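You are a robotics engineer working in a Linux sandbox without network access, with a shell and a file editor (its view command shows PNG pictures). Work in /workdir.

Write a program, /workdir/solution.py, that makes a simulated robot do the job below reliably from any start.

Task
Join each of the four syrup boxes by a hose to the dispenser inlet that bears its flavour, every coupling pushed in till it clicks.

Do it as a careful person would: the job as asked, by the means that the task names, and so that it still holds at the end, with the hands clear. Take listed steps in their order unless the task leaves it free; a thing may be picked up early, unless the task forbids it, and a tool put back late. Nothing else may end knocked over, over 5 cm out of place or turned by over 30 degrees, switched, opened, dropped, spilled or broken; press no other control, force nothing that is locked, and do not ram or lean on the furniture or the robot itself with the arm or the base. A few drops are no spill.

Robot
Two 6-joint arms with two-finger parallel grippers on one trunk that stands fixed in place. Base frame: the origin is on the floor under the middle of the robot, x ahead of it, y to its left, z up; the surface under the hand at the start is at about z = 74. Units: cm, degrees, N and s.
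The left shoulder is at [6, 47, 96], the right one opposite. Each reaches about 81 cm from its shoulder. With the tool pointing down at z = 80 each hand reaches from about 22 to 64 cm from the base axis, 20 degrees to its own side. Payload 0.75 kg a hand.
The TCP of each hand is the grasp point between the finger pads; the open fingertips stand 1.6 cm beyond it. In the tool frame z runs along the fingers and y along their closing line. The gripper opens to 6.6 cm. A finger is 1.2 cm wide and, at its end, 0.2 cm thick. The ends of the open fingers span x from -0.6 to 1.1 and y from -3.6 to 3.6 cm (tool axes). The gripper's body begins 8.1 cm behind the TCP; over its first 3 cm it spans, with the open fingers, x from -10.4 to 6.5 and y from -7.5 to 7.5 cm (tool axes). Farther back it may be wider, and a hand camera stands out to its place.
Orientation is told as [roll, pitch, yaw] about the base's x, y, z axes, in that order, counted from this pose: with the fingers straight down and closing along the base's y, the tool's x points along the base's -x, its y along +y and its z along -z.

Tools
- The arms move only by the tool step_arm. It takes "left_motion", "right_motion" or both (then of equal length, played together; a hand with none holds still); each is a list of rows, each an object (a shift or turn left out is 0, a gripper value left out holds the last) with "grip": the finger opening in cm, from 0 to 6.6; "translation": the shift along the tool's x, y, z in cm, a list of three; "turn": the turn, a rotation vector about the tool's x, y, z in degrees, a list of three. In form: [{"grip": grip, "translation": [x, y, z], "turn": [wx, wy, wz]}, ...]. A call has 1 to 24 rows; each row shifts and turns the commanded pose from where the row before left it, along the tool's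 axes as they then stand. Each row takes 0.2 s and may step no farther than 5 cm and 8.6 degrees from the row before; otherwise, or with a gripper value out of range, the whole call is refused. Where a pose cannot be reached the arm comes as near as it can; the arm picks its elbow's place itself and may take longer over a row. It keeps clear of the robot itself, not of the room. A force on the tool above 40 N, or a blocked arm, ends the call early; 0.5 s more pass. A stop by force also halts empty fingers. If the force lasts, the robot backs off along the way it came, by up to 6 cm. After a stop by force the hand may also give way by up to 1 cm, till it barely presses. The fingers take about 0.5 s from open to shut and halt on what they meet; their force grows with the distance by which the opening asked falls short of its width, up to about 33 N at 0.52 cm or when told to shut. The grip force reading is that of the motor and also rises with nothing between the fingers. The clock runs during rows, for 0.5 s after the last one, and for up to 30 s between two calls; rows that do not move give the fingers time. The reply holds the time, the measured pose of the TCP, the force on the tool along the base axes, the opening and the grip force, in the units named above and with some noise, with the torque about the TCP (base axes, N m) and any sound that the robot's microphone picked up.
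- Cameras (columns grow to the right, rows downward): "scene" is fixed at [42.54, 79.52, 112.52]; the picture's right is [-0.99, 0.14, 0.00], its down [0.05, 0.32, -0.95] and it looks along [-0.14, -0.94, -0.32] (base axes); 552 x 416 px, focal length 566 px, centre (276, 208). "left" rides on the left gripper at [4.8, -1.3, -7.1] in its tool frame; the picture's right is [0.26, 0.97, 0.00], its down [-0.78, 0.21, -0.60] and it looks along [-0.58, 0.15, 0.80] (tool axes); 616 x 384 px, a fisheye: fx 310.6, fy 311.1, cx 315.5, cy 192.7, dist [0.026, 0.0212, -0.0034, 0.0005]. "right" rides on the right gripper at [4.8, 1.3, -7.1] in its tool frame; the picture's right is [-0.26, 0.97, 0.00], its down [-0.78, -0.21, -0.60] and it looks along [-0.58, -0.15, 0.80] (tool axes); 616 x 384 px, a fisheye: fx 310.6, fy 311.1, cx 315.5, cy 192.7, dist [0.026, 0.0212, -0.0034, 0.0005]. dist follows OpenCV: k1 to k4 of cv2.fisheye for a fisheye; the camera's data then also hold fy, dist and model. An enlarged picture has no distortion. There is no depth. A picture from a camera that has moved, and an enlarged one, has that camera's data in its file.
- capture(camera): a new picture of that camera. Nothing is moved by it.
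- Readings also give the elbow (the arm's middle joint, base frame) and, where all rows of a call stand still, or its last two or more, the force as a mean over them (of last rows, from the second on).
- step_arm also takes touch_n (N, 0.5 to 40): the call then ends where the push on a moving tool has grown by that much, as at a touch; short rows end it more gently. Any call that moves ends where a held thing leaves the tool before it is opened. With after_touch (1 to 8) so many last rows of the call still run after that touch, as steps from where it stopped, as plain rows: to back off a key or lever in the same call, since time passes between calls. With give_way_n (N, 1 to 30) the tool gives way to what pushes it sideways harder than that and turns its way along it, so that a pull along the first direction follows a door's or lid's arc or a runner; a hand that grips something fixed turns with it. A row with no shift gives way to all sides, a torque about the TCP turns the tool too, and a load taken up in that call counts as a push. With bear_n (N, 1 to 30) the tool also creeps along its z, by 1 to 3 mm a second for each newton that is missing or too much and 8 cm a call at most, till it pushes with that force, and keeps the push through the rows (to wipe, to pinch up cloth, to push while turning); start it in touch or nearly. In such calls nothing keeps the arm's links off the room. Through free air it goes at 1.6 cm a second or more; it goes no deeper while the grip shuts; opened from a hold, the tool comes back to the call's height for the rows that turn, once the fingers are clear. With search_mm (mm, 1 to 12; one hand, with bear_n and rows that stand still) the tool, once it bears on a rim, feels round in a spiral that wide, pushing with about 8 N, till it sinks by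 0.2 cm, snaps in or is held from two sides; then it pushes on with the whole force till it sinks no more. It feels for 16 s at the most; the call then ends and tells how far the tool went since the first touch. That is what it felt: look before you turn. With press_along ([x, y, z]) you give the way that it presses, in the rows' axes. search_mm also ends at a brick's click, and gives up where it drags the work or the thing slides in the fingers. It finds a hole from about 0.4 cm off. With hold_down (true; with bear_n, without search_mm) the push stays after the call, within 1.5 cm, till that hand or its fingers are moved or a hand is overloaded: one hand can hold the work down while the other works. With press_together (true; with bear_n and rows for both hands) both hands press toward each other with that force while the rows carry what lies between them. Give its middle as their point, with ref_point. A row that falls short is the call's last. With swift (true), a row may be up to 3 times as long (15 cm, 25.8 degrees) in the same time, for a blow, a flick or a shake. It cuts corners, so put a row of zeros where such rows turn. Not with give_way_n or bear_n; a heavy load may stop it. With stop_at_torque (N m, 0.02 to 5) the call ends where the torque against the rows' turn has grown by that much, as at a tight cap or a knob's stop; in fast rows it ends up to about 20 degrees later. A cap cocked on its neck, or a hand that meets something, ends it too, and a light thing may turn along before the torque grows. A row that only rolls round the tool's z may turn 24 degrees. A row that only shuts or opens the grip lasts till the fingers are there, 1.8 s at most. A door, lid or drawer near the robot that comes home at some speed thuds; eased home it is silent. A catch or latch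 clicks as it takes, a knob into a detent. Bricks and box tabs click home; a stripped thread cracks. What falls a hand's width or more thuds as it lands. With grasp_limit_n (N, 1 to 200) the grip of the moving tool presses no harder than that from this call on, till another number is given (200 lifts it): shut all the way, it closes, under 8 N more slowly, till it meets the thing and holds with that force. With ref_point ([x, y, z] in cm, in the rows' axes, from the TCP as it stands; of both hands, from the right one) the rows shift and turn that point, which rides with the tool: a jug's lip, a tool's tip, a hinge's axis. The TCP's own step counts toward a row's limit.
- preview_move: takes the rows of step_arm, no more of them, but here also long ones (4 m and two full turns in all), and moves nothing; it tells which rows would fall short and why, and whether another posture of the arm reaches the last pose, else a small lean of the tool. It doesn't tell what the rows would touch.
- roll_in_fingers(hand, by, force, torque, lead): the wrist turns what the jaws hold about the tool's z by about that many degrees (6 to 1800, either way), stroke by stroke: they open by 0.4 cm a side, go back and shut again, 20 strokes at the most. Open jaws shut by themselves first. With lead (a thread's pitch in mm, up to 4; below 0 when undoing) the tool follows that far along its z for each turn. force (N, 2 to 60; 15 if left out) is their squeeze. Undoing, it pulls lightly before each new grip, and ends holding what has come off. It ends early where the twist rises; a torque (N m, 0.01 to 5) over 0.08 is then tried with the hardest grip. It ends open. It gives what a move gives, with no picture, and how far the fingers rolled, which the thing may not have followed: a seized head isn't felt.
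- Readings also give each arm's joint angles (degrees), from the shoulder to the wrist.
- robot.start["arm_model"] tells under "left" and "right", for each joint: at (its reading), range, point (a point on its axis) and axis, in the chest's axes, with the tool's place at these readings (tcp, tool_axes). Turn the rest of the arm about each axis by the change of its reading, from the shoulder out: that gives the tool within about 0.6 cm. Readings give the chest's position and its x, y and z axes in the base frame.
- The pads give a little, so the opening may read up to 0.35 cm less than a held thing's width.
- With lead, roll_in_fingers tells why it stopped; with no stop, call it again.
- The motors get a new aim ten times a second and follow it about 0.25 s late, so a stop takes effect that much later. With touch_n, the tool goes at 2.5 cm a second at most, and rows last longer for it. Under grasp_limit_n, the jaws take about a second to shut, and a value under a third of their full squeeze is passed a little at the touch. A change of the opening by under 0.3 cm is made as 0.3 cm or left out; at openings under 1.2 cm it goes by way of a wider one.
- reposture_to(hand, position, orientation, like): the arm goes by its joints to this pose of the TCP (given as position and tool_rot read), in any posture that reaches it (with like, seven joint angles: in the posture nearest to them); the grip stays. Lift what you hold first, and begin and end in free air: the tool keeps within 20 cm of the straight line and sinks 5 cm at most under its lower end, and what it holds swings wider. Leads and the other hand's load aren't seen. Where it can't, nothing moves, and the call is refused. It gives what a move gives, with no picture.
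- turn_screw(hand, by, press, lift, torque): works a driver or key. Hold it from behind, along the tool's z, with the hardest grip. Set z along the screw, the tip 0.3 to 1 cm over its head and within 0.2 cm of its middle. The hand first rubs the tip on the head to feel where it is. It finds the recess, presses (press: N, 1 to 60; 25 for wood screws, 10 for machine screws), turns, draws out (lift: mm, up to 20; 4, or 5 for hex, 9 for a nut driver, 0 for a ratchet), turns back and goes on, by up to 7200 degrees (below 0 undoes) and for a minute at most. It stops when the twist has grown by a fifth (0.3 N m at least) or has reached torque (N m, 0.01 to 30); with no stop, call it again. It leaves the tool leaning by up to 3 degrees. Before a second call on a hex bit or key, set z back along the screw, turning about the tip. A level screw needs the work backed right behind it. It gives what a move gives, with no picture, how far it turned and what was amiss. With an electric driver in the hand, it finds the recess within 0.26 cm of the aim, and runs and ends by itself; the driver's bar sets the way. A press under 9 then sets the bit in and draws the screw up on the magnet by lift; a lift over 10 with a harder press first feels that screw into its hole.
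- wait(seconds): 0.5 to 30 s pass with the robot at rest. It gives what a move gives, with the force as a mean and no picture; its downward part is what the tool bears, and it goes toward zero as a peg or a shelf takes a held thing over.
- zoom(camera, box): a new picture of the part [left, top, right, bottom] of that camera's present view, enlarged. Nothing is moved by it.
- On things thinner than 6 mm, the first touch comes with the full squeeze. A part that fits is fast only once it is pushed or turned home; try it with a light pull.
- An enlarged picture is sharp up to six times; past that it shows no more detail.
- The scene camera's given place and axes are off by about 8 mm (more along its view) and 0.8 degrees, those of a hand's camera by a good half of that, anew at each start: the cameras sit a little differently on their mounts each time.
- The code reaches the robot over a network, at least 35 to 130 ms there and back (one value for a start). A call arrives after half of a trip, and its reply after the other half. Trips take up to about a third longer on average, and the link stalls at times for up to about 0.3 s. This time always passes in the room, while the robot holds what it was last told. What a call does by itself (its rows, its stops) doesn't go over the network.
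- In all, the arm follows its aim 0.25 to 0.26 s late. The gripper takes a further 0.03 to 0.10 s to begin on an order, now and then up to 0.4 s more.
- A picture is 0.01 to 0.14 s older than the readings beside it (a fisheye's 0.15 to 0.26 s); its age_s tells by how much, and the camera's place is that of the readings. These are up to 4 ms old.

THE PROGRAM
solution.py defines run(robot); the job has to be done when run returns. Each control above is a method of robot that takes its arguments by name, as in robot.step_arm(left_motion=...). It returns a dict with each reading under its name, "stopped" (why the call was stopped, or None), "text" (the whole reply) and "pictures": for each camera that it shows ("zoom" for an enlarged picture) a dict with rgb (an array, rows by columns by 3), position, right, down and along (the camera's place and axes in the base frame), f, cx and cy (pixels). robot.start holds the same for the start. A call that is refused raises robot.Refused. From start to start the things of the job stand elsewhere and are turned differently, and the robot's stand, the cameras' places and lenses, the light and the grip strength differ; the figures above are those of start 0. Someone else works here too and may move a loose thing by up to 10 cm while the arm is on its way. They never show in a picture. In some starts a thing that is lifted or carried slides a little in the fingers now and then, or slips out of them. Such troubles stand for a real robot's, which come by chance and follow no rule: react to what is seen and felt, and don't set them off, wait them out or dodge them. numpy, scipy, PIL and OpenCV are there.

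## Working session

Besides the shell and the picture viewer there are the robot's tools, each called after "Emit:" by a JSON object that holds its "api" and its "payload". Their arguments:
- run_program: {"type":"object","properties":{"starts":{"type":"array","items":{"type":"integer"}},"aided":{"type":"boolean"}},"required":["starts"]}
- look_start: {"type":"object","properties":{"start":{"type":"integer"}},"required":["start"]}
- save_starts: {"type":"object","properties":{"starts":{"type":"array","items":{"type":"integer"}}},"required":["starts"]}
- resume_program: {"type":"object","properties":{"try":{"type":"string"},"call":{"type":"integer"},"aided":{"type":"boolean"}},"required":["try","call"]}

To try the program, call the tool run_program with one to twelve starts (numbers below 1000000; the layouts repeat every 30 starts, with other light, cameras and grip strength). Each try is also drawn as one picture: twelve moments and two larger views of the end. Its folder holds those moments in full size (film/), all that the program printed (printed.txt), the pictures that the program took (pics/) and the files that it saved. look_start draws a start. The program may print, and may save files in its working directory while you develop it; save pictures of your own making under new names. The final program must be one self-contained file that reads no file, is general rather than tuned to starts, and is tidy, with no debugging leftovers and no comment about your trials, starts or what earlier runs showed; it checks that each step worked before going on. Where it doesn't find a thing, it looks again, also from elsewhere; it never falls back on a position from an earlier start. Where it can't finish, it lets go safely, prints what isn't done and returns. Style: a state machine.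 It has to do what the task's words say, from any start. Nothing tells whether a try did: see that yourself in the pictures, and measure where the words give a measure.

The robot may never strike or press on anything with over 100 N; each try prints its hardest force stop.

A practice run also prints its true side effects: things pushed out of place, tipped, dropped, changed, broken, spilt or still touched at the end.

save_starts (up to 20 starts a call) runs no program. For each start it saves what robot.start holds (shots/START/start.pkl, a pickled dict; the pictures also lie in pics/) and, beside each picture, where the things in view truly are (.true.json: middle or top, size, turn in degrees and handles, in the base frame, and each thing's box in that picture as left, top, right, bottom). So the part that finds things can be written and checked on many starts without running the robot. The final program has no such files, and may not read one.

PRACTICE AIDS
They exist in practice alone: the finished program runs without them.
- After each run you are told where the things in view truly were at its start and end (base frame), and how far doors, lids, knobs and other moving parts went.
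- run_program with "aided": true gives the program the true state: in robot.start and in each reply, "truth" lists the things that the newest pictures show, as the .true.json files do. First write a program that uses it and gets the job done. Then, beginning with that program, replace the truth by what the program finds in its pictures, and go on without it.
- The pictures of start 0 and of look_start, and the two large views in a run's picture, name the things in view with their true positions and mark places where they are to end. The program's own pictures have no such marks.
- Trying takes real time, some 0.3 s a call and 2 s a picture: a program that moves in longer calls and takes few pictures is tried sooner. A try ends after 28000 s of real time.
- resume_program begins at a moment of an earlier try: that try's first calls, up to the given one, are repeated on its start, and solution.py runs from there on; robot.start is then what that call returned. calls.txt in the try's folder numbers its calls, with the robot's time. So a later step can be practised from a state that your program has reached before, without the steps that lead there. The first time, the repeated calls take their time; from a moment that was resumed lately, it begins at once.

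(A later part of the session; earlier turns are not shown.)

View /workdir/tmp/v.png

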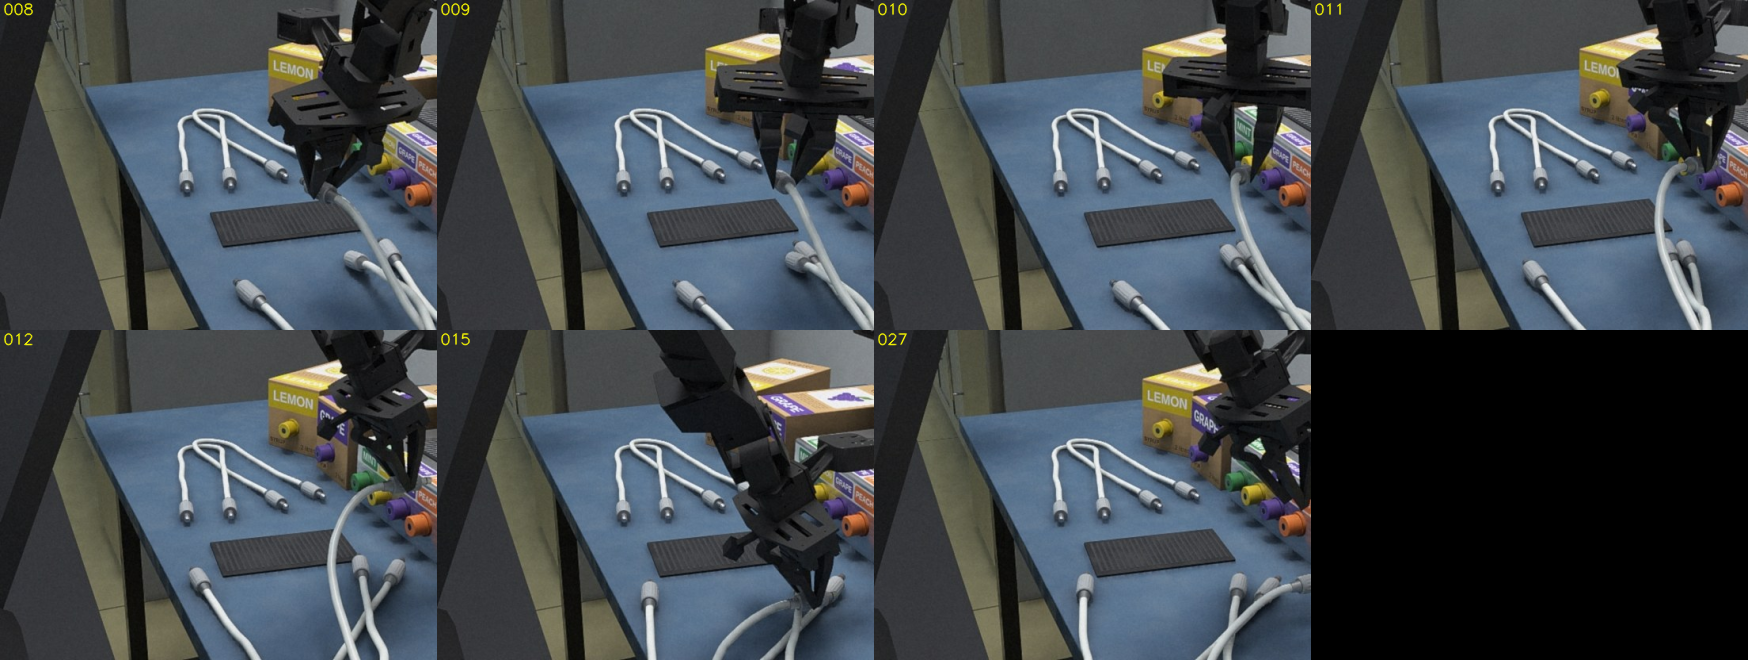

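```bash
cd /workdir; sed -n 90,263p dev/parts/b_vision.py; cat dev/ed.py; cat dev/show.py | head -30
```

```text
        return points[visible], tangents[visible]


SOCKET = Lathe(middle=1.1,
               profile=[(0, 1.15), (0.1, 1.25), (1.8, 1.25), (1.8, 1.49), (2.2, 1.49)],
               rims=[(0, 0.52), (0, 1.15), (0.1, 1.25), (1.8, 1.25), (1.8, 1.49), (2.2, 1.49)],
               flanks=[(0.2, 1.8, 1.25)])
COUPLING = Lathe(middle=3.1,
                 profile=[(0, 0.29), (0.12, 0.385), (1.48, 0.385), (1.48, 0.8), (1.58, 0.9), (4.59, 0.9), (4.69, 0.8),
                          (4.69, 0.6), (5.7, 0.53), (5.7, 0.4), (6.7, 0.4)],
                 rims=[(0.12, 0.385), (1.58, 0.9), (4.59, 0.9), (4.69, 0.8), (5.7, 0.53)],
                 flanks=[(1.64, 2.05, 0.9), (2.2, 4.1, 0.92), (4.2, 4.59, 0.9)])
SOCKET_LENGTH = 2.2
STEM_LENGTH = 1.48
COUPLING_LENGTH = 5.7


class Fingers:
    """The two fingers as the hand's camera sees them, in the tool's axes."""
    # One finger, shut: its knuckle, down its rear edge, across its tip and up its front edge.
    CORNERS = np.array([(1.8, 6, -2.7), (1.8, 2.05, -2.7), (1.45, 1.53, -1.47), (0.8, 0.18, 1.66),
                        (0.63, 0.02, 1.67), (-0.19, 0.02, 1.67), (-1.25, 0.31, -1.44)])
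    middle = 0.0

    def __init__(self, opening):
        self.corners = {side: (self.CORNERS + opening / 2 * Y) * [1, side, 1] for side in (1, -1)}

    def outline(self, line, eye):
        edges = [(corners[i], corners[i + 1]) for corners in self.corners.values() for i in (2, 4, 5)]
        rows = [(a + along * unit(b - a), unit(b - a)) for a, b in edges
                for along in np.arange(0.1, np.linalg.norm(b - a) - 0.05, 0.12)]
        return line.origin + np.array(rows)[:, 0], np.array(rows)[:, 1]

    def hide(self, eye, rays):
        hidden = False
        for side, corners in self.corners.items():
            normals = -side * unit(np.cross(corners[:-1] - eye, corners[1:] - eye))
            knuckle, _, rear, _, tip, front = np.moveaxis(rays @ normals.T > -0.012, -1, 0)
            hidden = hidden | (knuckle | rear) & tip & front
        return hidden


# The share of an outline that has to meet edges for a fit to count.
LEAST_SHARE = 0.5


def edge_normals(picture, points, tangents):
    pixels = picture.project(points)
    along = unit(picture.project(points + 0.01 * tangents) - pixels)
    return pixels, np.c_[-along[:, 1], along[:, 0]]


def likely_lines(picture, shape, guess, shifts, axes, blur):
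    """The shifted and turned guesses whose outlines agree best with the picture's edges, the best first."""
    middle = guess.at(shape.middle)
    sigma = blur * picture.pixels_per_cm(middle)
    smooth = cv2.GaussianBlur(picture.log, (0, 0), max(0.5, sigma / 3))
    dx, dy = (cv2.Sobel(smooth, -1, *order, scale=sigma / 8) for order in ((1, 0), (0, 1)))
    tensor = np.dstack([(dx * dx - dy * dy).sum(2), 2 * (dx * dy).sum(2), (dx * dx + dy * dy).sum(2)])
    tensor = cv2.GaussianBlur(tensor[..., :2] / (tensor[..., 2:] + 0.015) * picture.clear[..., None], (0, 0), sigma)
    tensor -= cv2.GaussianBlur(tensor, (0, 0), 3 * sigma)
    found = []
    for axis in axes:
        line = Line(middle - shape.middle * axis, axis)
        points, tangents = (part[::2] for part in shape.outline(line, picture.eye))
        nx, ny = edge_normals(picture, points, tangents)[1].T
        pixels = picture.project(points + shifts[:, None])
        scores = sample(tensor, pixels).reshape(len(shifts), -1) @ np.c_[nx * nx - ny * ny, 2 * nx * ny].ravel() / len(points)
        best = []
        for i in np.argsort(-scores)[:100]:
            if len(best) < 3 and all(np.linalg.norm(shifts[i] - shifts[j]) > 8 * blur for j in best):
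                best.append(i)
        found += [(scores[i], line.shifted(shifts[i])) for i in best]
    return [line for _, line in sorted(found, key=lambda item: -item[0])]


def nearest_edges(picture, pixels, normals, reach):
    """For each pixel the offset of the clearest edge nearby along its normal, and whether there is one."""
    offsets = np.arange(-reach - 2, reach + 2.1, 0.5)
    across = pixels[:, None] + normals[:, None] * offsets[:, None]
    along = normals[:, None, ::-1] * [2, -2]
    values = sum(sample(picture.log, across + side * along) for side in (-1, 0, 1)) / 3
    slope, offsets = np.linalg.norm(values[:, 4:] - values[:, :-4], axis=2), offsets[3:-3]
    before, here, after = slope[:, :-2], slope[:, 1:-1], slope[:, 2:]
    merit = ((here > before) & (here >= after)) * np.minimum(here, 0.3) * np.exp(-(offsets / reach) ** 2)
    best = np.arange(len(pixels)), merit.argmax(1)
    fraction = 0.25 * (after - before)[best] / np.maximum((2 * here - before - after)[best], 1e-6)
    return offsets[best[1]] + fraction, (merit[best] > 0) & (here[best] > 0.05)


def refine(picture, shape, line, fixed_axis=False, covered=None):
    """Fits the shape's outline to the edges; returns its line and the share of the outline that met one."""
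    scale = picture.pixels_per_cm(line.at(1))
    damping = np.diag([2, 2, 2] + [1e9 if fixed_axis else 50] * 2)
    share = 0.0
    for reach in np.maximum(np.array([0.14, 0.1, 0.07, 0.05, 0.035, 0.025, 0.025]) * scale, 2):
        points, tangents = shape.outline(line, picture.eye)
        usable = picture.shows(picture.project(points))
        if covered is not None:
            usable &= ~covered(points)
        if usable.sum() < 0.35 * len(points):
            return line, 0.0
        points = points[usable]
        pixels, normals = edge_normals(picture, points, tangents[usable])
        offsets, present = nearest_edges(picture, pixels, normals, reach)
        pivots = axes_along(line.axis)[1:]
        moves = [*np.eye(3), *(np.cross(pivot, points - line.origin) for pivot in pivots)]
        slopes = np.array([((picture.project(points + 1e-3 * move) - pixels) * normals).sum(1) for move in moves]) * 1e3
        change = np.zeros(5)
        for _ in range(6):
            misses = offsets - change @ slopes
            weighted = slopes * present / (1 + (misses / max(reach / 4, 0.6)) ** 2)
            change = np.linalg.solve(weighted @ slopes.T + damping, weighted @ offsets)
        line = Line(line.origin + change[:3], turn(change[3:] @ pivots) @ line.axis)
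        share = np.mean(present & (np.abs(misses) < 1))
    return line, share


def locate(picture, shape, guess, shifts, axes, blur=0.07, **options):
    """The best fit of the shape among the shifts and axes around the guess, and its share of met edges."""
    best = guess, 0.0
    for count, start in enumerate(likely_lines(picture, shape, guess, shifts, axes, blur)[:12]):
        best = max(best, refine(picture, shape, start, **options), key=lambda fit: fit[1])
        if count >= 2 and best[1] > 0.75:
            break
    # A fit that is only half good has often taken one rim for the next.
    for nudge in (0.15, -0.15, 0.3, -0.3, 0.6, -0.6, 0.15, -0.15):
        if 0.35 < best[1] < 0.75:
            best = max(best, refine(picture, shape, best[0].shifted(nudge * best[0].axis), **options), key=lambda fit: fit[1])
    return best


def shifts_in_view(picture, point, sideways, deep):
    """Shifts of a point: finely across the line of sight, coarsely along it."""
    across = np.arange(-sideways, sideways + 1e-6, 0.1)
    return grid(np.arange(-deep, deep + 1e-6, 0.5), across, across) @ axes_along(unit(point - picture.eye))


def axes_near(axis, yaws=(0,), pitches=(0,)):
    _, left, up = axes_along(axis)
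    return [turn(np.radians(yaw * up + pitch * left)) @ axis for yaw in yaws for pitch in pitches]


# ------------------------------------------------------------------ sockets

# Colours as log(red / green), log(blue / green).
FLAVOURS = {'lemon': (0.17, -1.5), 'grape': (0.3, 0.85), 'mint': (-0.9, -0.4), 'peach': (0.65, -0.8)}


def colour_likeness(picture, flavour):
    colour = np.array(FLAVOURS[flavour], 'f4')
    chroma = (picture.log[..., ::2] - picture.log[..., 1:2]) / (colour @ colour)
    return np.clip(chroma @ colour - 1.5 * np.abs(chroma @ (colour[::-1] * [1, -1])), 0, 1).astype('f4') * picture.clear


def colour_spots(picture, flavour, pixels_per_cm, least):
    """The pixels of the socket-sized spots of a flavour's colour, the clearest first."""
    likeness = colour_likeness(picture, flavour)
    inner, outer = (cv2.GaussianBlur(likeness, (0, 0), width * pixels_per_cm) for width in (0.8, 1.6))
    contrast = inner - outer
    peaks = np.argwhere((contrast > least) & (contrast == ndimage.maximum_filter(contrast, int(3 * pixels_per_cm))))
    return [peak[::-1] + 0.5 for peak in sorted(peaks, key=lambda peak: -contrast[tuple(peak)])]


def fit_socket(picture, flavour, middle, axis, yaws, deep):
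    """The socket of this flavour whose middle lies near the given one, or None."""
    level = unit(axis * LEVEL)
    line, share = locate(picture, SOCKET, Line(middle - SOCKET.middle * level, level),
                         shifts_in_view(picture, middle, 1.5, deep), axes_near(level, yaws, (-4, 4)))
    note('  fit', line, share)
    face = line.origin + 0.85 * np.array([heading(a) for a in np.arange(0, 6.2, 0.3)])[:, [2, 0, 1]] @ axes_along(line.axis)
    coloured = np.median(sample(colour_likeness(picture, flavour), picture.project(face[None]))) > 0.2
    return line if coloured and share > LEAST_SHARE else None

def _p(f): return f if f.startswith('/') else '/workdir/dev/'+('parts/' if f[1]=='_' else '')+f
def sub(f, a, b, n=1):
    p=_p(f); s=open(p).read()
    assert a in s, (f,a[:60]); open(p,'w').write(s.replace(a,b,n))
def between(f,a,b,new):
    p=_p(f); s=open(p).read(); i=s.index(a); j=s.index(b,i) if b else len(s); open(p,'w').write(s[:i]+new+s[j:])
import sys,pickle,numpy as np,cv2
def img(p):
    if p.endswith('.pkl'):
        r=pickle.load(open(p,'rb')); return list(r['pictures'].values())[0]['rgb']
    return cv2.imread(p)[...,::-1]
def sheet(ims,cols,out,h=None,labels=None):
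    if h: ims=[cv2.resize(i,(int(i.shape[1]*h/i.shape[0]),h),interpolation=cv2.INTER_AREA) for i in ims]
    H=max(i.shape[0] for i in ims);W=max(i.shape[1] for i in ims)
    rows=(len(ims)+cols-1)//cols
    o=np.zeros((rows*H,cols*W,3),np.uint8)
    for k,i in enumerate(ims):
        if i.ndim==2: i=np.dstack([i]*3)
        o[k//cols*H:k//cols*H+i.shape[0],k%cols*W:k%cols*W+i.shape[1]]=i
        if labels: cv2.putText(o,labels[k],(k%cols*W+3,k//cols*H+14),0,0.5,(255,255,0),1,cv2.LINE_AA)
    cv2.imwrite(out,o[...,::-1])
if __name__=='__main__':
    cols=int(sys.argv[1]);h=int(sys.argv[2]);fs=sys.argv[3:]
    sheet([img(f) for f in fs],cols,'/workdir/tmp/v.png',h or None,[f.split('/')[-1] for f in fs])
```

```bash
cd /workdir; ls; ls dev dev/parts; wc -l dev/parts/*; cat dev/build.sh; cat dev/parts/a_head.py dev/parts/c_arm.py
```

```text
dev
pics
runs
shots
solution.py
start0
tmp
dev:
__pycache__
at.py
build.sh
cal0.py
dbg.py
ed.py
errs.py
ev.py
exp1.py
fit0.py
geo1.py
geo2.py
geo3.py
hs.py
kin.py
lg.sh
lib.py
maps.py
mkres.py
models0.py
off.py
parts
parts_027
parts_029
parts_030
parts_037
parts_038
res.py
seq.py
show.py
stiff.py
stiff2.py
stiff3.py
stiff4.py
sum.py
truecam.py
x1.py
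x2.py

dev/parts:
a_head.py
b_vision.py
c_arm.py
d_map.py
e_plan.py
f_hand.py
g_job.py
  108 dev/parts/a_head.py
  263 dev/parts/b_vision.py
  174 dev/parts/c_arm.py
  242 dev/parts/d_map.py
  425 dev/parts/e_plan.py
  284 dev/parts/f_hand.py
  265 dev/parts/g_job.py
 1761 total
#!/bin/bash
# build.sh [extra files...] -> solution.py
cd /workdir; cat dev/parts/*.py "$@" > solution.py
"""Joins each syrup box by a hose to the dispenser inlet of its flavour.

Units are cm, N and radians; places are in the base frame unless a name says otherwise.
"""
import itertools
from dataclasses import dataclass
from typing import NamedTuple

import cv2
import numpy as np
from scipy import ndimage
from scipy.spatial.distance import cdist
from scipy.spatial.transform import Rotation

TABLE = 74.0
SOCKET_HEIGHT = TABLE + 4.2
CARRY_HEIGHT = TABLE + 15
X, Y, UP = np.eye(3)
LEVEL = X + Y


class Setback(Exception):
    """A step did not work; the job goes on from a new look at the table."""


# ------------------------------------------------------------------ geometry

def unit(v):
    return v / np.linalg.norm(v, axis=-1, keepdims=True)


def turn(rotation_vector):
    return Rotation.from_rotvec(rotation_vector).as_matrix()


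def turn_vector(matrix):
    return Rotation.from_matrix(matrix).as_rotvec()


def turn_between(a, b):
    """The smallest rotation that takes the direction a to b."""
    normal = np.cross(a, b)
    sine = np.linalg.norm(normal) + 1e-12
    return turn(normal / sine * np.arctan2(sine, a @ b))


def heading(angle):
    return np.array([np.cos(angle), np.sin(angle), 0.0])


def axes_along(axis):
    """Rows: the axis, the level direction to its left, and the one above both."""
    left = unit(np.cross(UP, axis))
    return np.array([axis, left, np.cross(axis, left)])


def grid(*ranges):
    return np.stack(np.meshgrid(*ranges, indexing='ij'), -1).reshape(-1, len(ranges))


class Pose(NamedTuple):
    """A place of the TCP; the columns of `axes` are the tool's axes."""
    position: np.ndarray
    axes: np.ndarray

    def shifted(self, by):
        return Pose(self.position + by, self.axes)

    def raised_to(self, height):
        return self.shifted(max(0, height - self.position[2]) * UP)

    def turned(self, rotation, pivot):
        return Pose(pivot + rotation @ (self.position - pivot), rotation @ self.axes)

    def to_base(self, points):
        return self.position + points @ self.axes.T

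    def to_tool(self, points):
        return (points - self.position) @ self.axes


class Line(NamedTuple):
    """A round part: its front end, and the axis from there into the part."""
    origin: np.ndarray
    axis: np.ndarray

    def at(self, distance):
        return self.origin + distance * self.axis

    def shifted(self, by):
        return Line(self.origin + by, self.axis)

    def to_base(self, pose):
        return Line(pose.to_base(self.origin), pose.axes @ self.axis)

    def to_tool(self, pose):
        return Line(pose.to_tool(self.origin), self.axis @ pose.axes)


HAND_DOWN = np.diag([-1.0, 1.0, -1.0])


def hand_axes(forward, tilt, roll=0.0):
    """Tool axes for a hand that faces `forward`, leans back by `tilt` and to its right by `roll` degrees."""
    lean = turn(np.radians(roll) * X) @ turn(-np.radians(tilt) * Y)
    return axes_along(forward).T @ lean @ HAND_DOWN


# ------------------------------------------------------------------ the arms

# The hand's housing, its rail, the motor with the wrist, and the camera: from and to along each of the tool's axes.
HAND_BODY = np.concatenate([grid(*(np.linspace(low, high, int((high - low) / 2.5) + 2) for low, high in part)) for part in (
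    [(-10.4, -5), (-2.4, 2.4), (-14, -9.3)], [(-3, 3), (-7.5, 7.5), (-10.5, -7.6)],
    [(-3.3, 3), (-3, 3), (-28, -10)], [(3.5, 7), (-3.3, 3.3), (-10, -6.5)])])


class Arm:
    """One arm: its kinematics, its newest readings and the pose that it is told to keep."""
    JOINTS = [0, 1, 3, 4, 5, 6]
    STIFFNESS = np.array([75, 230, 250, 55, 90, 17]) * 100.0
    REACH = 58.5
    LEAST_WRIST_BEND = np.radians(14)
    TRUNK_FRONT, TRUNK_TOP = 16.8, 90

    def __init__(self, robot, name):
        self.robot, self.name = robot, name
        self.side = 1 if name == 'left' else -1
        model = robot.start['arm_model'][name]
        chest = Pose(np.array(robot.start['chest position']), np.array(robot.start['chest axes']).T)
        self.home_angles = np.radians(model['at'])[self.JOINTS]
        self.limits = np.radians(model['range'])[self.JOINTS]
        self.pivots = chest.to_base(np.array(model['point'])[self.JOINTS])
        self.hinges = unit(np.array(model['axis'])[self.JOINTS] @ chest.axes.T)
        self.home = Pose(chest.to_base(np.array(model['tcp'])), chest.axes @ np.array(model['tool_axes']).T)
        self.shoulder = self.pivots[1]
        self.wrist = self.home.to_tool(self.pivots[4])
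        self.clicks = 0
        self.read(robot.start)
        self.aim = self.pose
        self.camera = self.pose.to_tool(np.array(robot.start['pictures'][name]['position']))
        self.camera_error, self.calibrated = np.zeros(3), False

    def read(self, reply):
        self.reply = reply
        self.clicks += 'snap' in reply['text']
        rotation = Rotation.from_euler('xyz', reply[self.name + '_tool_rot'], degrees=True).as_matrix()
        self.pose = Pose(np.array(reply[self.name + '_position']), rotation @ HAND_DOWN)
        self.angles = np.radians(reply[self.name + '_joint angles'])[self.JOINTS]
        self.opening, self.force = reply[self.name + '_opening'], np.array(reply[self.name + '_force'])

    def forward(self, angles):
        """The tool's pose and the Jacobian at these joint angles."""
        rotation, shift, hinges, pivots = np.eye(3), np.zeros(3), [], []
        steps = turn(self.hinges * (angles - self.home_angles)[:, None])
        for hinge, pivot, step in zip(self.hinges, self.pivots, steps):
            hinges.append(rotation @ hinge)
            pivots.append(rotation @ pivot + shift)
            rotation = rotation @ step
            shift = pivots[-1] - rotation @ pivot
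        pose = Pose(rotation @ self.home.position + shift, rotation @ self.home.axes)
        return pose, np.c_[np.cross(hinges, pose.position - pivots), hinges].T

    def solve(self, pose):
        """The joint angles for a pose, with the elbow up and the wrist bent downward."""
        angles = self.home_angles.copy()
        now, wanted = self.pivots[4] - self.shoulder, pose.to_base(self.wrist) - self.shoulder
        angles[0] += self.hinges[0, 2] * (np.arctan2(wanted[1], wanted[0]) - np.arctan2(now[1], now[0]))
        for _ in range(6):
            reached, jacobian = self.forward(angles)
            wrist = reached.to_base(self.wrist)
            slopes = jacobian[:3, :3] + np.cross(jacobian[3:, :3].T, wrist - reached.position).T
            angles[:3] += np.clip(np.linalg.solve(slopes, self.shoulder + wanted - wrist), -0.6, 0.6)
        angles[3:] = 0
        straight, jacobian = self.forward(angles)
        forearm, hinge, fingers = jacobian[3:, 3:].T
        frame = np.array([forearm, hinge, np.cross(forearm, hinge)])
        rest = frame @ pose.axes @ straight.axes.T @ frame.T
        angles[3:] = Rotation.from_matrix(rest).as_euler('XYX') * [1, 1, np.sign(forearm @ fingers)]
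        return angles

    def stretch(self, pose):
        return np.linalg.norm(pose.to_base(self.wrist) - self.shoulder)

    def reaches(self, pose, spare=0.0):
        x, _, z = pose.to_base(HAND_BODY).T
        blocked = (x < self.TRUNK_FRONT + 0.4 * spare) & (z < self.TRUNK_TOP) | (z < TABLE + 1.5)
        if blocked.any() or not 22 < self.stretch(pose) < self.REACH - spare:
            return False
        angles = self.solve(pose)
        margins = 0.1 + spare * np.array([0, 0, 0, 0, 0, 0.15])
        within = (angles > self.limits[:, 0] + margins) & (angles < self.limits[:, 1] - margins)
        return within.all() and angles[4] > self.LEAST_WRIST_BEND + np.radians(3 * spare)

    def route(self, start, goal):
        """Poses along a smooth motion of the joints that does not sag below the straight way."""
        first, last = self.solve(start), self.solve(goal)
        count = int(np.degrees(np.abs(last - first).max()) / 4) + 1
        poses = []
        for share in np.arange(1, count) / count:
            height = start.position[2] + share * (goal.position[2] - start.position[2])
            poses.append(self.forward(first + share * (last - first))[0].raised_to(height))
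        return poses + [goal]

    def follow(self, poses, step=4.5, grip=None, **options):
        """Goes straight from pose to pose. Any stop but an awaited touch is a setback."""
        rows, aims = [], [self.aim]
        for goal in poses:
            start = aims[-1]
            shift, spin = goal.position - start.position, turn_vector(start.axes.T @ goal.axes)
            count = int(max(np.linalg.norm(shift) / step, np.linalg.norm(spin) / np.radians(1.8 * step))) + 1
            for _ in range(count):
                rows.append({'translation': list(shift @ aims[-1].axes / count), 'turn': list(np.degrees(spin) / count)})
                aims.append(Pose(aims[-1].position + shift / count, aims[-1].axes @ turn(spin / count)))
        rows.append({})
        if grip is not None:
            rows[0]['grip'] = grip
        for first in range(0, len(rows), 24):
            self.read(self.robot.step_arm(**{self.name + '_motion': rows[first:first + 24]}, **options))
            if 'lies on the row' in self.reply['text']:
                way = unit(aims[-1].position - aims[0].position)
                self.aim = aims[0].shifted((self.pose.position - aims[0].position) @ way * way)
                return
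            if self.reply['stopped'] or 'out of reach' in self.reply['text']:
                note('STOP', self.name, self.reply['stopped'], self.pose.position, aims[-1].position)
                self.aim = self.pose
                raise Setback(self.reply['stopped'] or 'a pose is out of reach')
        self.aim = aims[-1]

    def travel(self, goal, **options):
        self.follow(self.route(self.aim, goal), **options)

    def correct(self, goal, **options):
        """Moves the aim by what the readings lack of the goal, which makes up for friction and sag."""
        aim = Pose(self.aim.position + goal.position - self.pose.position, goal.axes @ self.pose.axes.T @ self.aim.axes)
        self.follow([aim], step=1.5, **options)

    def renew_aim(self):
        """Tells the robot the aim outright, since rows only add to an aim that stops may have changed."""
        angles = Rotation.from_matrix(self.aim.axes @ HAND_DOWN).as_euler('xyz', degrees=True)
        self.read(self.robot.reposture_to(hand=self.name, position=list(self.aim.position), orientation=list(angles),
                                          like=self.reply[self.name + '_joint angles']))

    def grip(self, opening, **options):
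        self.follow([], grip=opening, **options)

    def lag(self):
        """By how much friction and load keep each joint from its aim."""
        return self.solve(self.aim) - self.solve(self.pose)

    def pressing(self, pose, lag, force, point):
        """The aim at which the soft joints, held at this pose and lagging so, exert this force through this point."""
        angles = self.solve(pose)
        torques = self.forward(angles)[1].T @ np.r_[force, np.cross(point - pose.position, force)]
        return self.forward(angles + lag + torques / self.STIFFNESS)[0]

    def calibrate_camera(self):
        """Learns from a picture of the open fingers where the camera really sits on the hand."""
        picture = Picture(self.robot.capture(camera=self.name)['pictures'][self.name])
        picture.eye, picture.axes = self.pose.to_tool(picture.eye), picture.axes @ self.pose.axes
        shifts = grid(*[np.arange(-1.8, 1.81, 0.15)] * 3)
        line, share = locate(picture, Fingers(self.opening), Line(np.zeros(3), X), shifts, [X], 0.12, fixed_axis=True)
        if share > 0.6:
            self.camera, self.camera_error, self.calibrated = picture.eye - line.origin, line.origin, True
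        note('  camera', self.name, line.origin, share)

    def develop(self, data):
        picture = Picture(data)
        picture.eye -= self.pose.axes @ self.camera_error
        picture.leave_out(Fingers(self.opening), self.pose)
        return picture

    def picture(self):
        return self.develop(self.robot.capture(camera=self.name)['pictures'][self.name])

    def close_up(self, overview, point, radius):
        """An enlarged picture of the surroundings of a point in the overview."""
        half = np.clip(radius * overview.pixels_per_cm(point), 52, 150)
        centre = np.clip(overview.project(point), half, overview.size - half)
        box = [int(value) for value in (*(centre - half), *(centre + half))]
        return self.develop(self.robot.zoom(camera=self.name, box=box)['pictures']['zoom'])
```

```bash
cd /workdir; cat dev/parts/d_map.py
```

```text
# ------------------------------------------------------------------ a map of the hoses

def join_views(pictures):
    """Turns pictures taken from one spot so that each agrees with the one before."""
    finder, matcher = cv2.SIFT_create(contrastThreshold=0.02), cv2.BFMatcher(crossCheck=True)
    features = [finder.detectAndCompute(picture.rgb, picture.clear.astype('u1')) for picture in pictures]
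    for i in range(1, len(pictures)):
        (known_points, known), (new_points, new) = features[i - 1], features[i]
        if min(len(known_points), len(new_points)) < 10:
            continue
        pairs = np.array([(known_points[match.queryIdx].pt, new_points[match.trainIdx].pt)
                          for match in matcher.match(known, new)]) + 0.5
        wanted = unit(pictures[i - 1].point(pairs[:, 0], TABLE + 2) - pictures[i].eye)
        seen = pictures[i].ray(pairs[:, 1])
        correction, over_table = np.eye(3), wanted[:, 0] > -0.1
        for tolerance in np.radians([7, 3, 1.5, 0.7, 0.35]):
            agree = over_table & (np.linalg.norm(seen @ correction.T - wanted, axis=1) < tolerance)
            if agree.sum() >= 6:
                correction = Rotation.align_vectors(wanted[agree], seen[agree])[0].as_matrix()
        pictures[i].axes = pictures[i].axes @ correction.T


def disc(diameter):
    return cv2.getStructuringElement(cv2.MORPH_ELLIPSE, (int(diameter) | 1,) * 2)


class Map:
    """A level plane as the pictures show it, between two corners; columns run along x and rows along y."""
    CELL = 0.2

    def __init__(self, pictures, low, high, height):
        self.low, self.height = np.array(low[:2]), height
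        size = ((np.array(high[:2]) - self.low) / self.CELL).astype(int)
        self.points = self.point(np.indices(size).T + 0.5)
        total, weights = 0, 1e-9
        for picture in pictures:
            pixels = picture.project(self.points)
            weight = sample(cv2.distanceTransform(picture.clear.astype('u1'), cv2.DIST_L2, 3), pixels) ** 4
            total, weights = total + weight[..., None] * sample(picture.rgb, pixels), weights + weight
        self.clear = weights > 0.5
        nearest = ndimage.distance_transform_edt(~self.clear, return_distances=False, return_indices=True)
        self.log = np.log(total / weights[..., None] + 15).astype('f4')[tuple(nearest)]

    def point(self, cells):
        return np.concatenate([self.low + self.CELL * cells, np.full(cells[..., :1].shape, self.height)], -1)

    def value(self, image, points):
        cells = (points[..., :2] - self.low) / self.CELL
        return sample(image, cells.reshape(-1, cells.shape[-2], 2)).reshape(points.shape[:-1] + image.shape[2:])


def front_direction(area, flavour, socket):
    """The axis of a socket, from the level edges of the coloured label above it."""
    likeness = cv2.GaussianBlur(colour_likeness(area, flavour), (0, 0), 1.5)
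    dy, dx = np.gradient(likeness)
    near = (np.abs(area.points - socket - [8, 0, 0]) < [5.5, 12, 1]).all(2)
    slants = np.degrees(np.arctan(dy[near] / (dx[near] + 1e-9)))
    votes, edges = np.histogram(slants, 71, (-35.5, 35.5), weights=np.hypot(dx, dy)[near] ** 2)
    return heading(np.radians(edges[ndimage.gaussian_filter1d(votes, 2).argmax()] + 0.5))


def front_spots(area):
    """The coloured spots on a map at the sockets' height that have no other, such as a label's, in front of them."""
    spots = [(flavour, area.point(spot)) for flavour in FLAVOURS for spot in colour_spots(area, flavour, 1 / area.CELL, 0.11)]
    return [(flavour, point) for flavour, point in spots
            if not any(point[0] - other[0] > max(2, 0.6 * abs(point[1] - other[1])) for _, other in spots)]


def find_sockets(area):
    """The spouts of the boxes and the inlets that the map shows, by flavour and kind."""
    spots, sockets = front_spots(area), {}
    for flavour, point in spots:
        in_row = any(name != flavour and 3.5 < np.linalg.norm(other - point) < 7 for name, other in spots)
        sockets.setdefault((flavour, 'inlet' if in_row else 'box'), point)
    row = sorted((point for (_, kind), point in sockets.items() if kind == 'inlet'), key=lambda point: point[1])
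    if len(row) < 3:
        raise Setback('the inlets are not in sight')
    for (flavour, kind), point in sockets.items():
        axis = front_direction(area, flavour, point) if kind == 'box' else unit(np.cross(row[-1] - row[0], UP))
        sockets[flavour, kind] = Line(point - SOCKET.middle * axis, axis)
    return sockets


def track_sockets(area, known):
    """The known sockets where the map shows them, and the keys of those it does show; the others shift with the rest."""
    spots = front_spots(area)
    shifts = {key: [point - line.at(SOCKET.middle) for flavour, point in spots if flavour == key[0]] for key, line in known.items()}
    small = [shift for options in shifts.values() for shift in options if np.linalg.norm(shift) < 7]
    if len(small) < 2:
        raise Setback('the sockets are not in sight')
    common = np.median(small, 0)
    sockets, seen = {}, set()
    for key, line in known.items():
        # A box may have been moved aside; a spot that lies farther back is its label.
        near = [shift for shift in shifts[key] if np.linalg.norm(shift - common) < (12 if key[1] == 'box' else 2.5)
                and (shift - common)[0] < 3]
        sockets[key] = line.shifted(min(near, key=lambda shift: shift[0] + 0.3 * np.linalg.norm(shift - common), default=common))
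        seen.update([key] if near else [])
    return sockets, seen


class Hose(NamedTuple):
    """A way that a hose may run, in steps of 1 cm, to the coupling at its end."""
    path: np.ndarray
    end: Line
    cost: float


class HoseMap(Map):
    """Where the white hoses and their couplings lie."""
    ANGLES = np.radians(np.arange(0, 360, 7.5))

    def __init__(self, pictures, low, high):
        super().__init__(pictures, low, high, TABLE + 0.7)
        self.eye = pictures[-1].eye
        grey = cv2.GaussianBlur(self.log.min(2), (0, 0), 0.5)
        ground = cv2.morphologyEx(cv2.medianBlur(grey, 5), cv2.MORPH_CLOSE, disc(0.6 / self.CELL))
        lighter = grey - cv2.morphologyEx(ground, cv2.MORPH_OPEN, disc(4.4 / self.CELL))
        contrast = np.maximum(cv2.GaussianBlur(cv2.dilate(lighter, disc(2.6 / self.CELL)), (0, 0), 3), 0.45)
        self.white = np.clip(2 * lighter / contrast - 0.5, 0, 1) * self.clear
        xx, xy, yy = (-6 * ndimage.gaussian_filter(grey, 1.3, order=order) / contrast for order in ((0, 2), (1, 1), (2, 0)))
        self.ridges = np.dstack([(xx + yy) / 2, (yy - xx) / 2, -xy])
        self.beige = cv2.medianBlur(255 * (self.log[..., 0] - self.log[..., 2] > 0.2).astype('u1'), 25) > 0
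        self.room = self.CELL * ndimage.distance_transform_edt(self.white < 0.6).astype('f4')
        self.coupling_scores = np.array([self.coupling_score(angle) for angle in self.ANGLES])

    def image_of(self, point):
        """Where a raised point shows on the map."""
        return self.eye + (point - self.eye) * (self.eye[2] - self.height) / (self.eye[2] - point[2])

    def coupling_score(self, angle):
        """For each cell, how much it looks like the middle of a coupling whose hose leaves at this angle."""
        offsets = (np.indices((55, 55)).T - 27) * self.CELL
        along, aside = offsets @ heading(angle)[:2], np.abs(offsets @ heading(angle + np.pi / 2)[:2])
        kernel = 0
        for first, last, inner, outer, weight in COUPLING_ZONES:
            zone = np.clip(np.min([along - first, last - along, aside - inner, outer - aside], 0) / self.CELL + 0.5, 0, 1)
            kernel = kernel + weight * zone / zone.sum()
        return cv2.filter2D(self.white, -1, kernel.astype('f4')) - 0.3 - 0.4 * self.beige

    def score(self, coupling):
        """How much the map looks like this coupling."""
        sector = round(np.arctan2(*coupling.axis[1::-1]) / self.ANGLES[1]) % len(self.ANGLES)
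        return self.value(self.coupling_scores[sector], coupling.at(COUPLING.middle)[None, None]).item()

    def whiteness(self, stretch):
        """How much the map looks like a straight stretch of hose there."""
        cells = stretch.at(COUPLING.middle) + grid(np.linspace(-2, 2, 9), [-0.3, 0, 0.3], [0]) @ axes_along(stretch.axis)
        return self.value(self.white, cells[None]).mean()

    def crowding(self, middles, axes):
        """How near to other hoses couplings would lie at these places."""
        bodies = middles[:, None] + np.arange(-3, 4)[:, None] * axes[:, None]
        return (2.5 - np.minimum(self.value(self.room, bodies), 2.5)).mean(1) ** 2

    def couplings(self, least):
        """The couplings with at least this score, the clearest first."""
        best = self.coupling_scores.max(0)
        peaks = [tuple(peak) for peak in np.argwhere((best > least) & (best == cv2.dilate(best, disc(2.6 / self.CELL))))]
        return [lying(self.points[peak], heading(self.ANGLES[self.coupling_scores[(..., *peak)].argmax()]))
                for peak in sorted(peaks, key=lambda peak: -best[peak])]

    def follow(self, coupling, edge):
        """The likely ways of the hose that leaves this coupling, by a beam search; one may hang over the table's edge."""
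        rear = coupling.at(COUPLING_LENGTH)
        seen = self.image_of(rear)
        length = HOSE_LENGTH + 0.7 * (rear - seen) @ coupling.axis
        aside, bend = grid(np.arange(-1.2, 1.3, 0.2), np.radians([-15, 0, 15])).T
        points = seen + aside[:, None] * axes_along(coupling.axis)[1]
        angles, costs = np.arctan2(*coupling.axis[1::-1]) + bend, aside ** 2
        bends, steps, arrivals, hanging = np.radians([-30, -23, -17, -12, -7, -3, 0, 3, 7, 12, 17, 23, 30]), [], [], []
        while len(steps) < length + 7:
            angles = angles[:, None] + bends
            ways = np.dstack([np.cos(angles), np.sin(angles), 0 * angles])
            points = points[:, None] + ways
            mean, cosine, sine = np.moveaxis(self.value(self.ridges, points), -1, 0)
            ridge = np.clip(0.5 * mean + 1.5 * (cosine * np.cos(2 * angles) + sine * np.sin(2 * angles)), 0, 1)
            white = (self.value(self.white, points) + self.value(self.white, points - ways / 2)) / 2
            costs = (costs[:, None] + 1.5 * (1 - white) + (1 - ridge) + 6 * bends ** 2).ravel()
            points, ways, angles = points.reshape(-1, 3), ways.reshape(-1, 3), angles.ravel()
            sectors = np.round(angles / self.ANGLES[1]).astype(int)
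            order = np.argsort(costs)
            states = np.round(points[order, :2] / 0.3) @ [1e6, 1e3] + sectors[order] % len(self.ANGLES)
            kept = order[np.sort(np.unique(states, return_index=True)[1])[:3000]]
            points, ways, angles, costs = points[kept], ways[kept], angles[kept], costs[kept]
            steps.append((points, kept // len(bends)))
            for i in np.flatnonzero((points[:, 0] < edge - 1.5) & (ways[:, 0] < -0.5) & (len(steps) < length))[:1]:
                end = lying(points[i] - (length + 3 - len(steps)) * X, X)
                hanging.append((costs[i] - 0.2 * len(steps) + HANGING, len(steps), i, end))
            if len(steps) > length - 7:
                middles = points + (COUPLING_LENGTH - COUPLING.middle) * ways
                columns, rows = np.clip((middles[:, :2] - self.low) / self.CELL, 0, np.array(self.white.shape[::-1]) - 1).astype(int).T
                scores = self.coupling_scores[(sectors[kept] + len(self.ANGLES) // 2) % len(self.ANGLES), rows, columns]
                totals = costs - 0.2 * len(steps) + UNLIKENESS * (1 - scores) + 0.15 * (len(steps) - length) ** 2
                arrivals += [(totals[i], len(steps), i, lying(middles[i], -ways[i])) for i in np.flatnonzero(scores > 0.35)]
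        hoses = []
        for total, count, index, end in sorted(arrivals + sorted(hanging)[:1], key=lambda arrival: arrival[0]):
            if len(hoses) < 6 and not any(same_coupling(end, other) for other in [coupling] + [hose.end for hose in hoses]):
                path = []
                for points, parents in steps[count - 1::-1]:
                    path.append(points[index])
                    index = parents[index]
                hoses.append(Hose(np.array(path[::-1]), end, total))
        return hoses

    def offset_from(self, earlier, point):
        """How far the surroundings of a point of an earlier map lie off on this one, and how alike they look."""
        reach = 5.6
        around = (np.indices(np.array(self.white.shape[::-1]) + 2 * round(reach / self.CELL)).T + 0.5) - reach / self.CELL
        now, fits = cv2.GaussianBlur(self.white, (0, 0), 2), []
        for angle in np.radians([-8, -4, 0, 4, 8]):
            points = point + (self.point(around) - point) @ turn(angle * UP)
            before = cv2.GaussianBlur(earlier.value(earlier.white, points), (0, 0), 2)
            likeness = np.nan_to_num(cv2.matchTemplate(before, now, cv2.TM_CCOEFF_NORMED, mask=self.clear.astype('f4')))
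            offsets = reach - self.CELL * np.indices(likeness.shape[::-1]).T
            likeness -= 0.003 * (offsets ** 2).sum(2)
            fits.append((likeness.max(), *offsets.reshape(-1, 2)[likeness.argmax()]))
        likeness, *offset = max(fits)
        return np.array([*offset, 0]), likeness


def lying(middle, axis):
    return Line(np.r_[middle[:2], TABLE + 0.9] - COUPLING.middle * axis, axis)


def untraced(coupling):
    """The first stretch of a coupling's hose, taken to be straight."""
    return Hose(coupling.at(COUPLING_LENGTH + np.arange(6, 0, -1)[:, None]), coupling, UNTRACED)


def same_coupling(a, b):
    offset = (a.at(COUPLING.middle) - b.at(COUPLING.middle)) @ axes_along(a.axis).T
    return abs(offset[0]) < 3 and abs(offset[1]) < 1.2 and a.axis @ b.axis > 0.7


HOSE_LENGTH = 54
# What it costs to take for a coupling something wholly unlike one, to do without seeing one, and without a traced way.
UNLIKENESS, HANGING, UNTRACED = 14, 17, 22
# Around a coupling's middle: from, to (toward the hose), inner, outer (to either side), weight of whiteness there.
COUPLING_ZONES = [(-1.3, 1.3, -1, 0.4, 0.3), (-1.3, 1.3, 0.4, 0.8, 0.7), (-1.3, 1.3, 1.25, 1.7, -0.4),
                  (-2.9, -2.1, -1, 1.0, -0.5), (-4.4, -3.4, -1, 0.7, -0.2), (1.9, 3.2, 0.6, 1.0, -0.6), (3, 5, -1, 0.3, 0.3)]
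```

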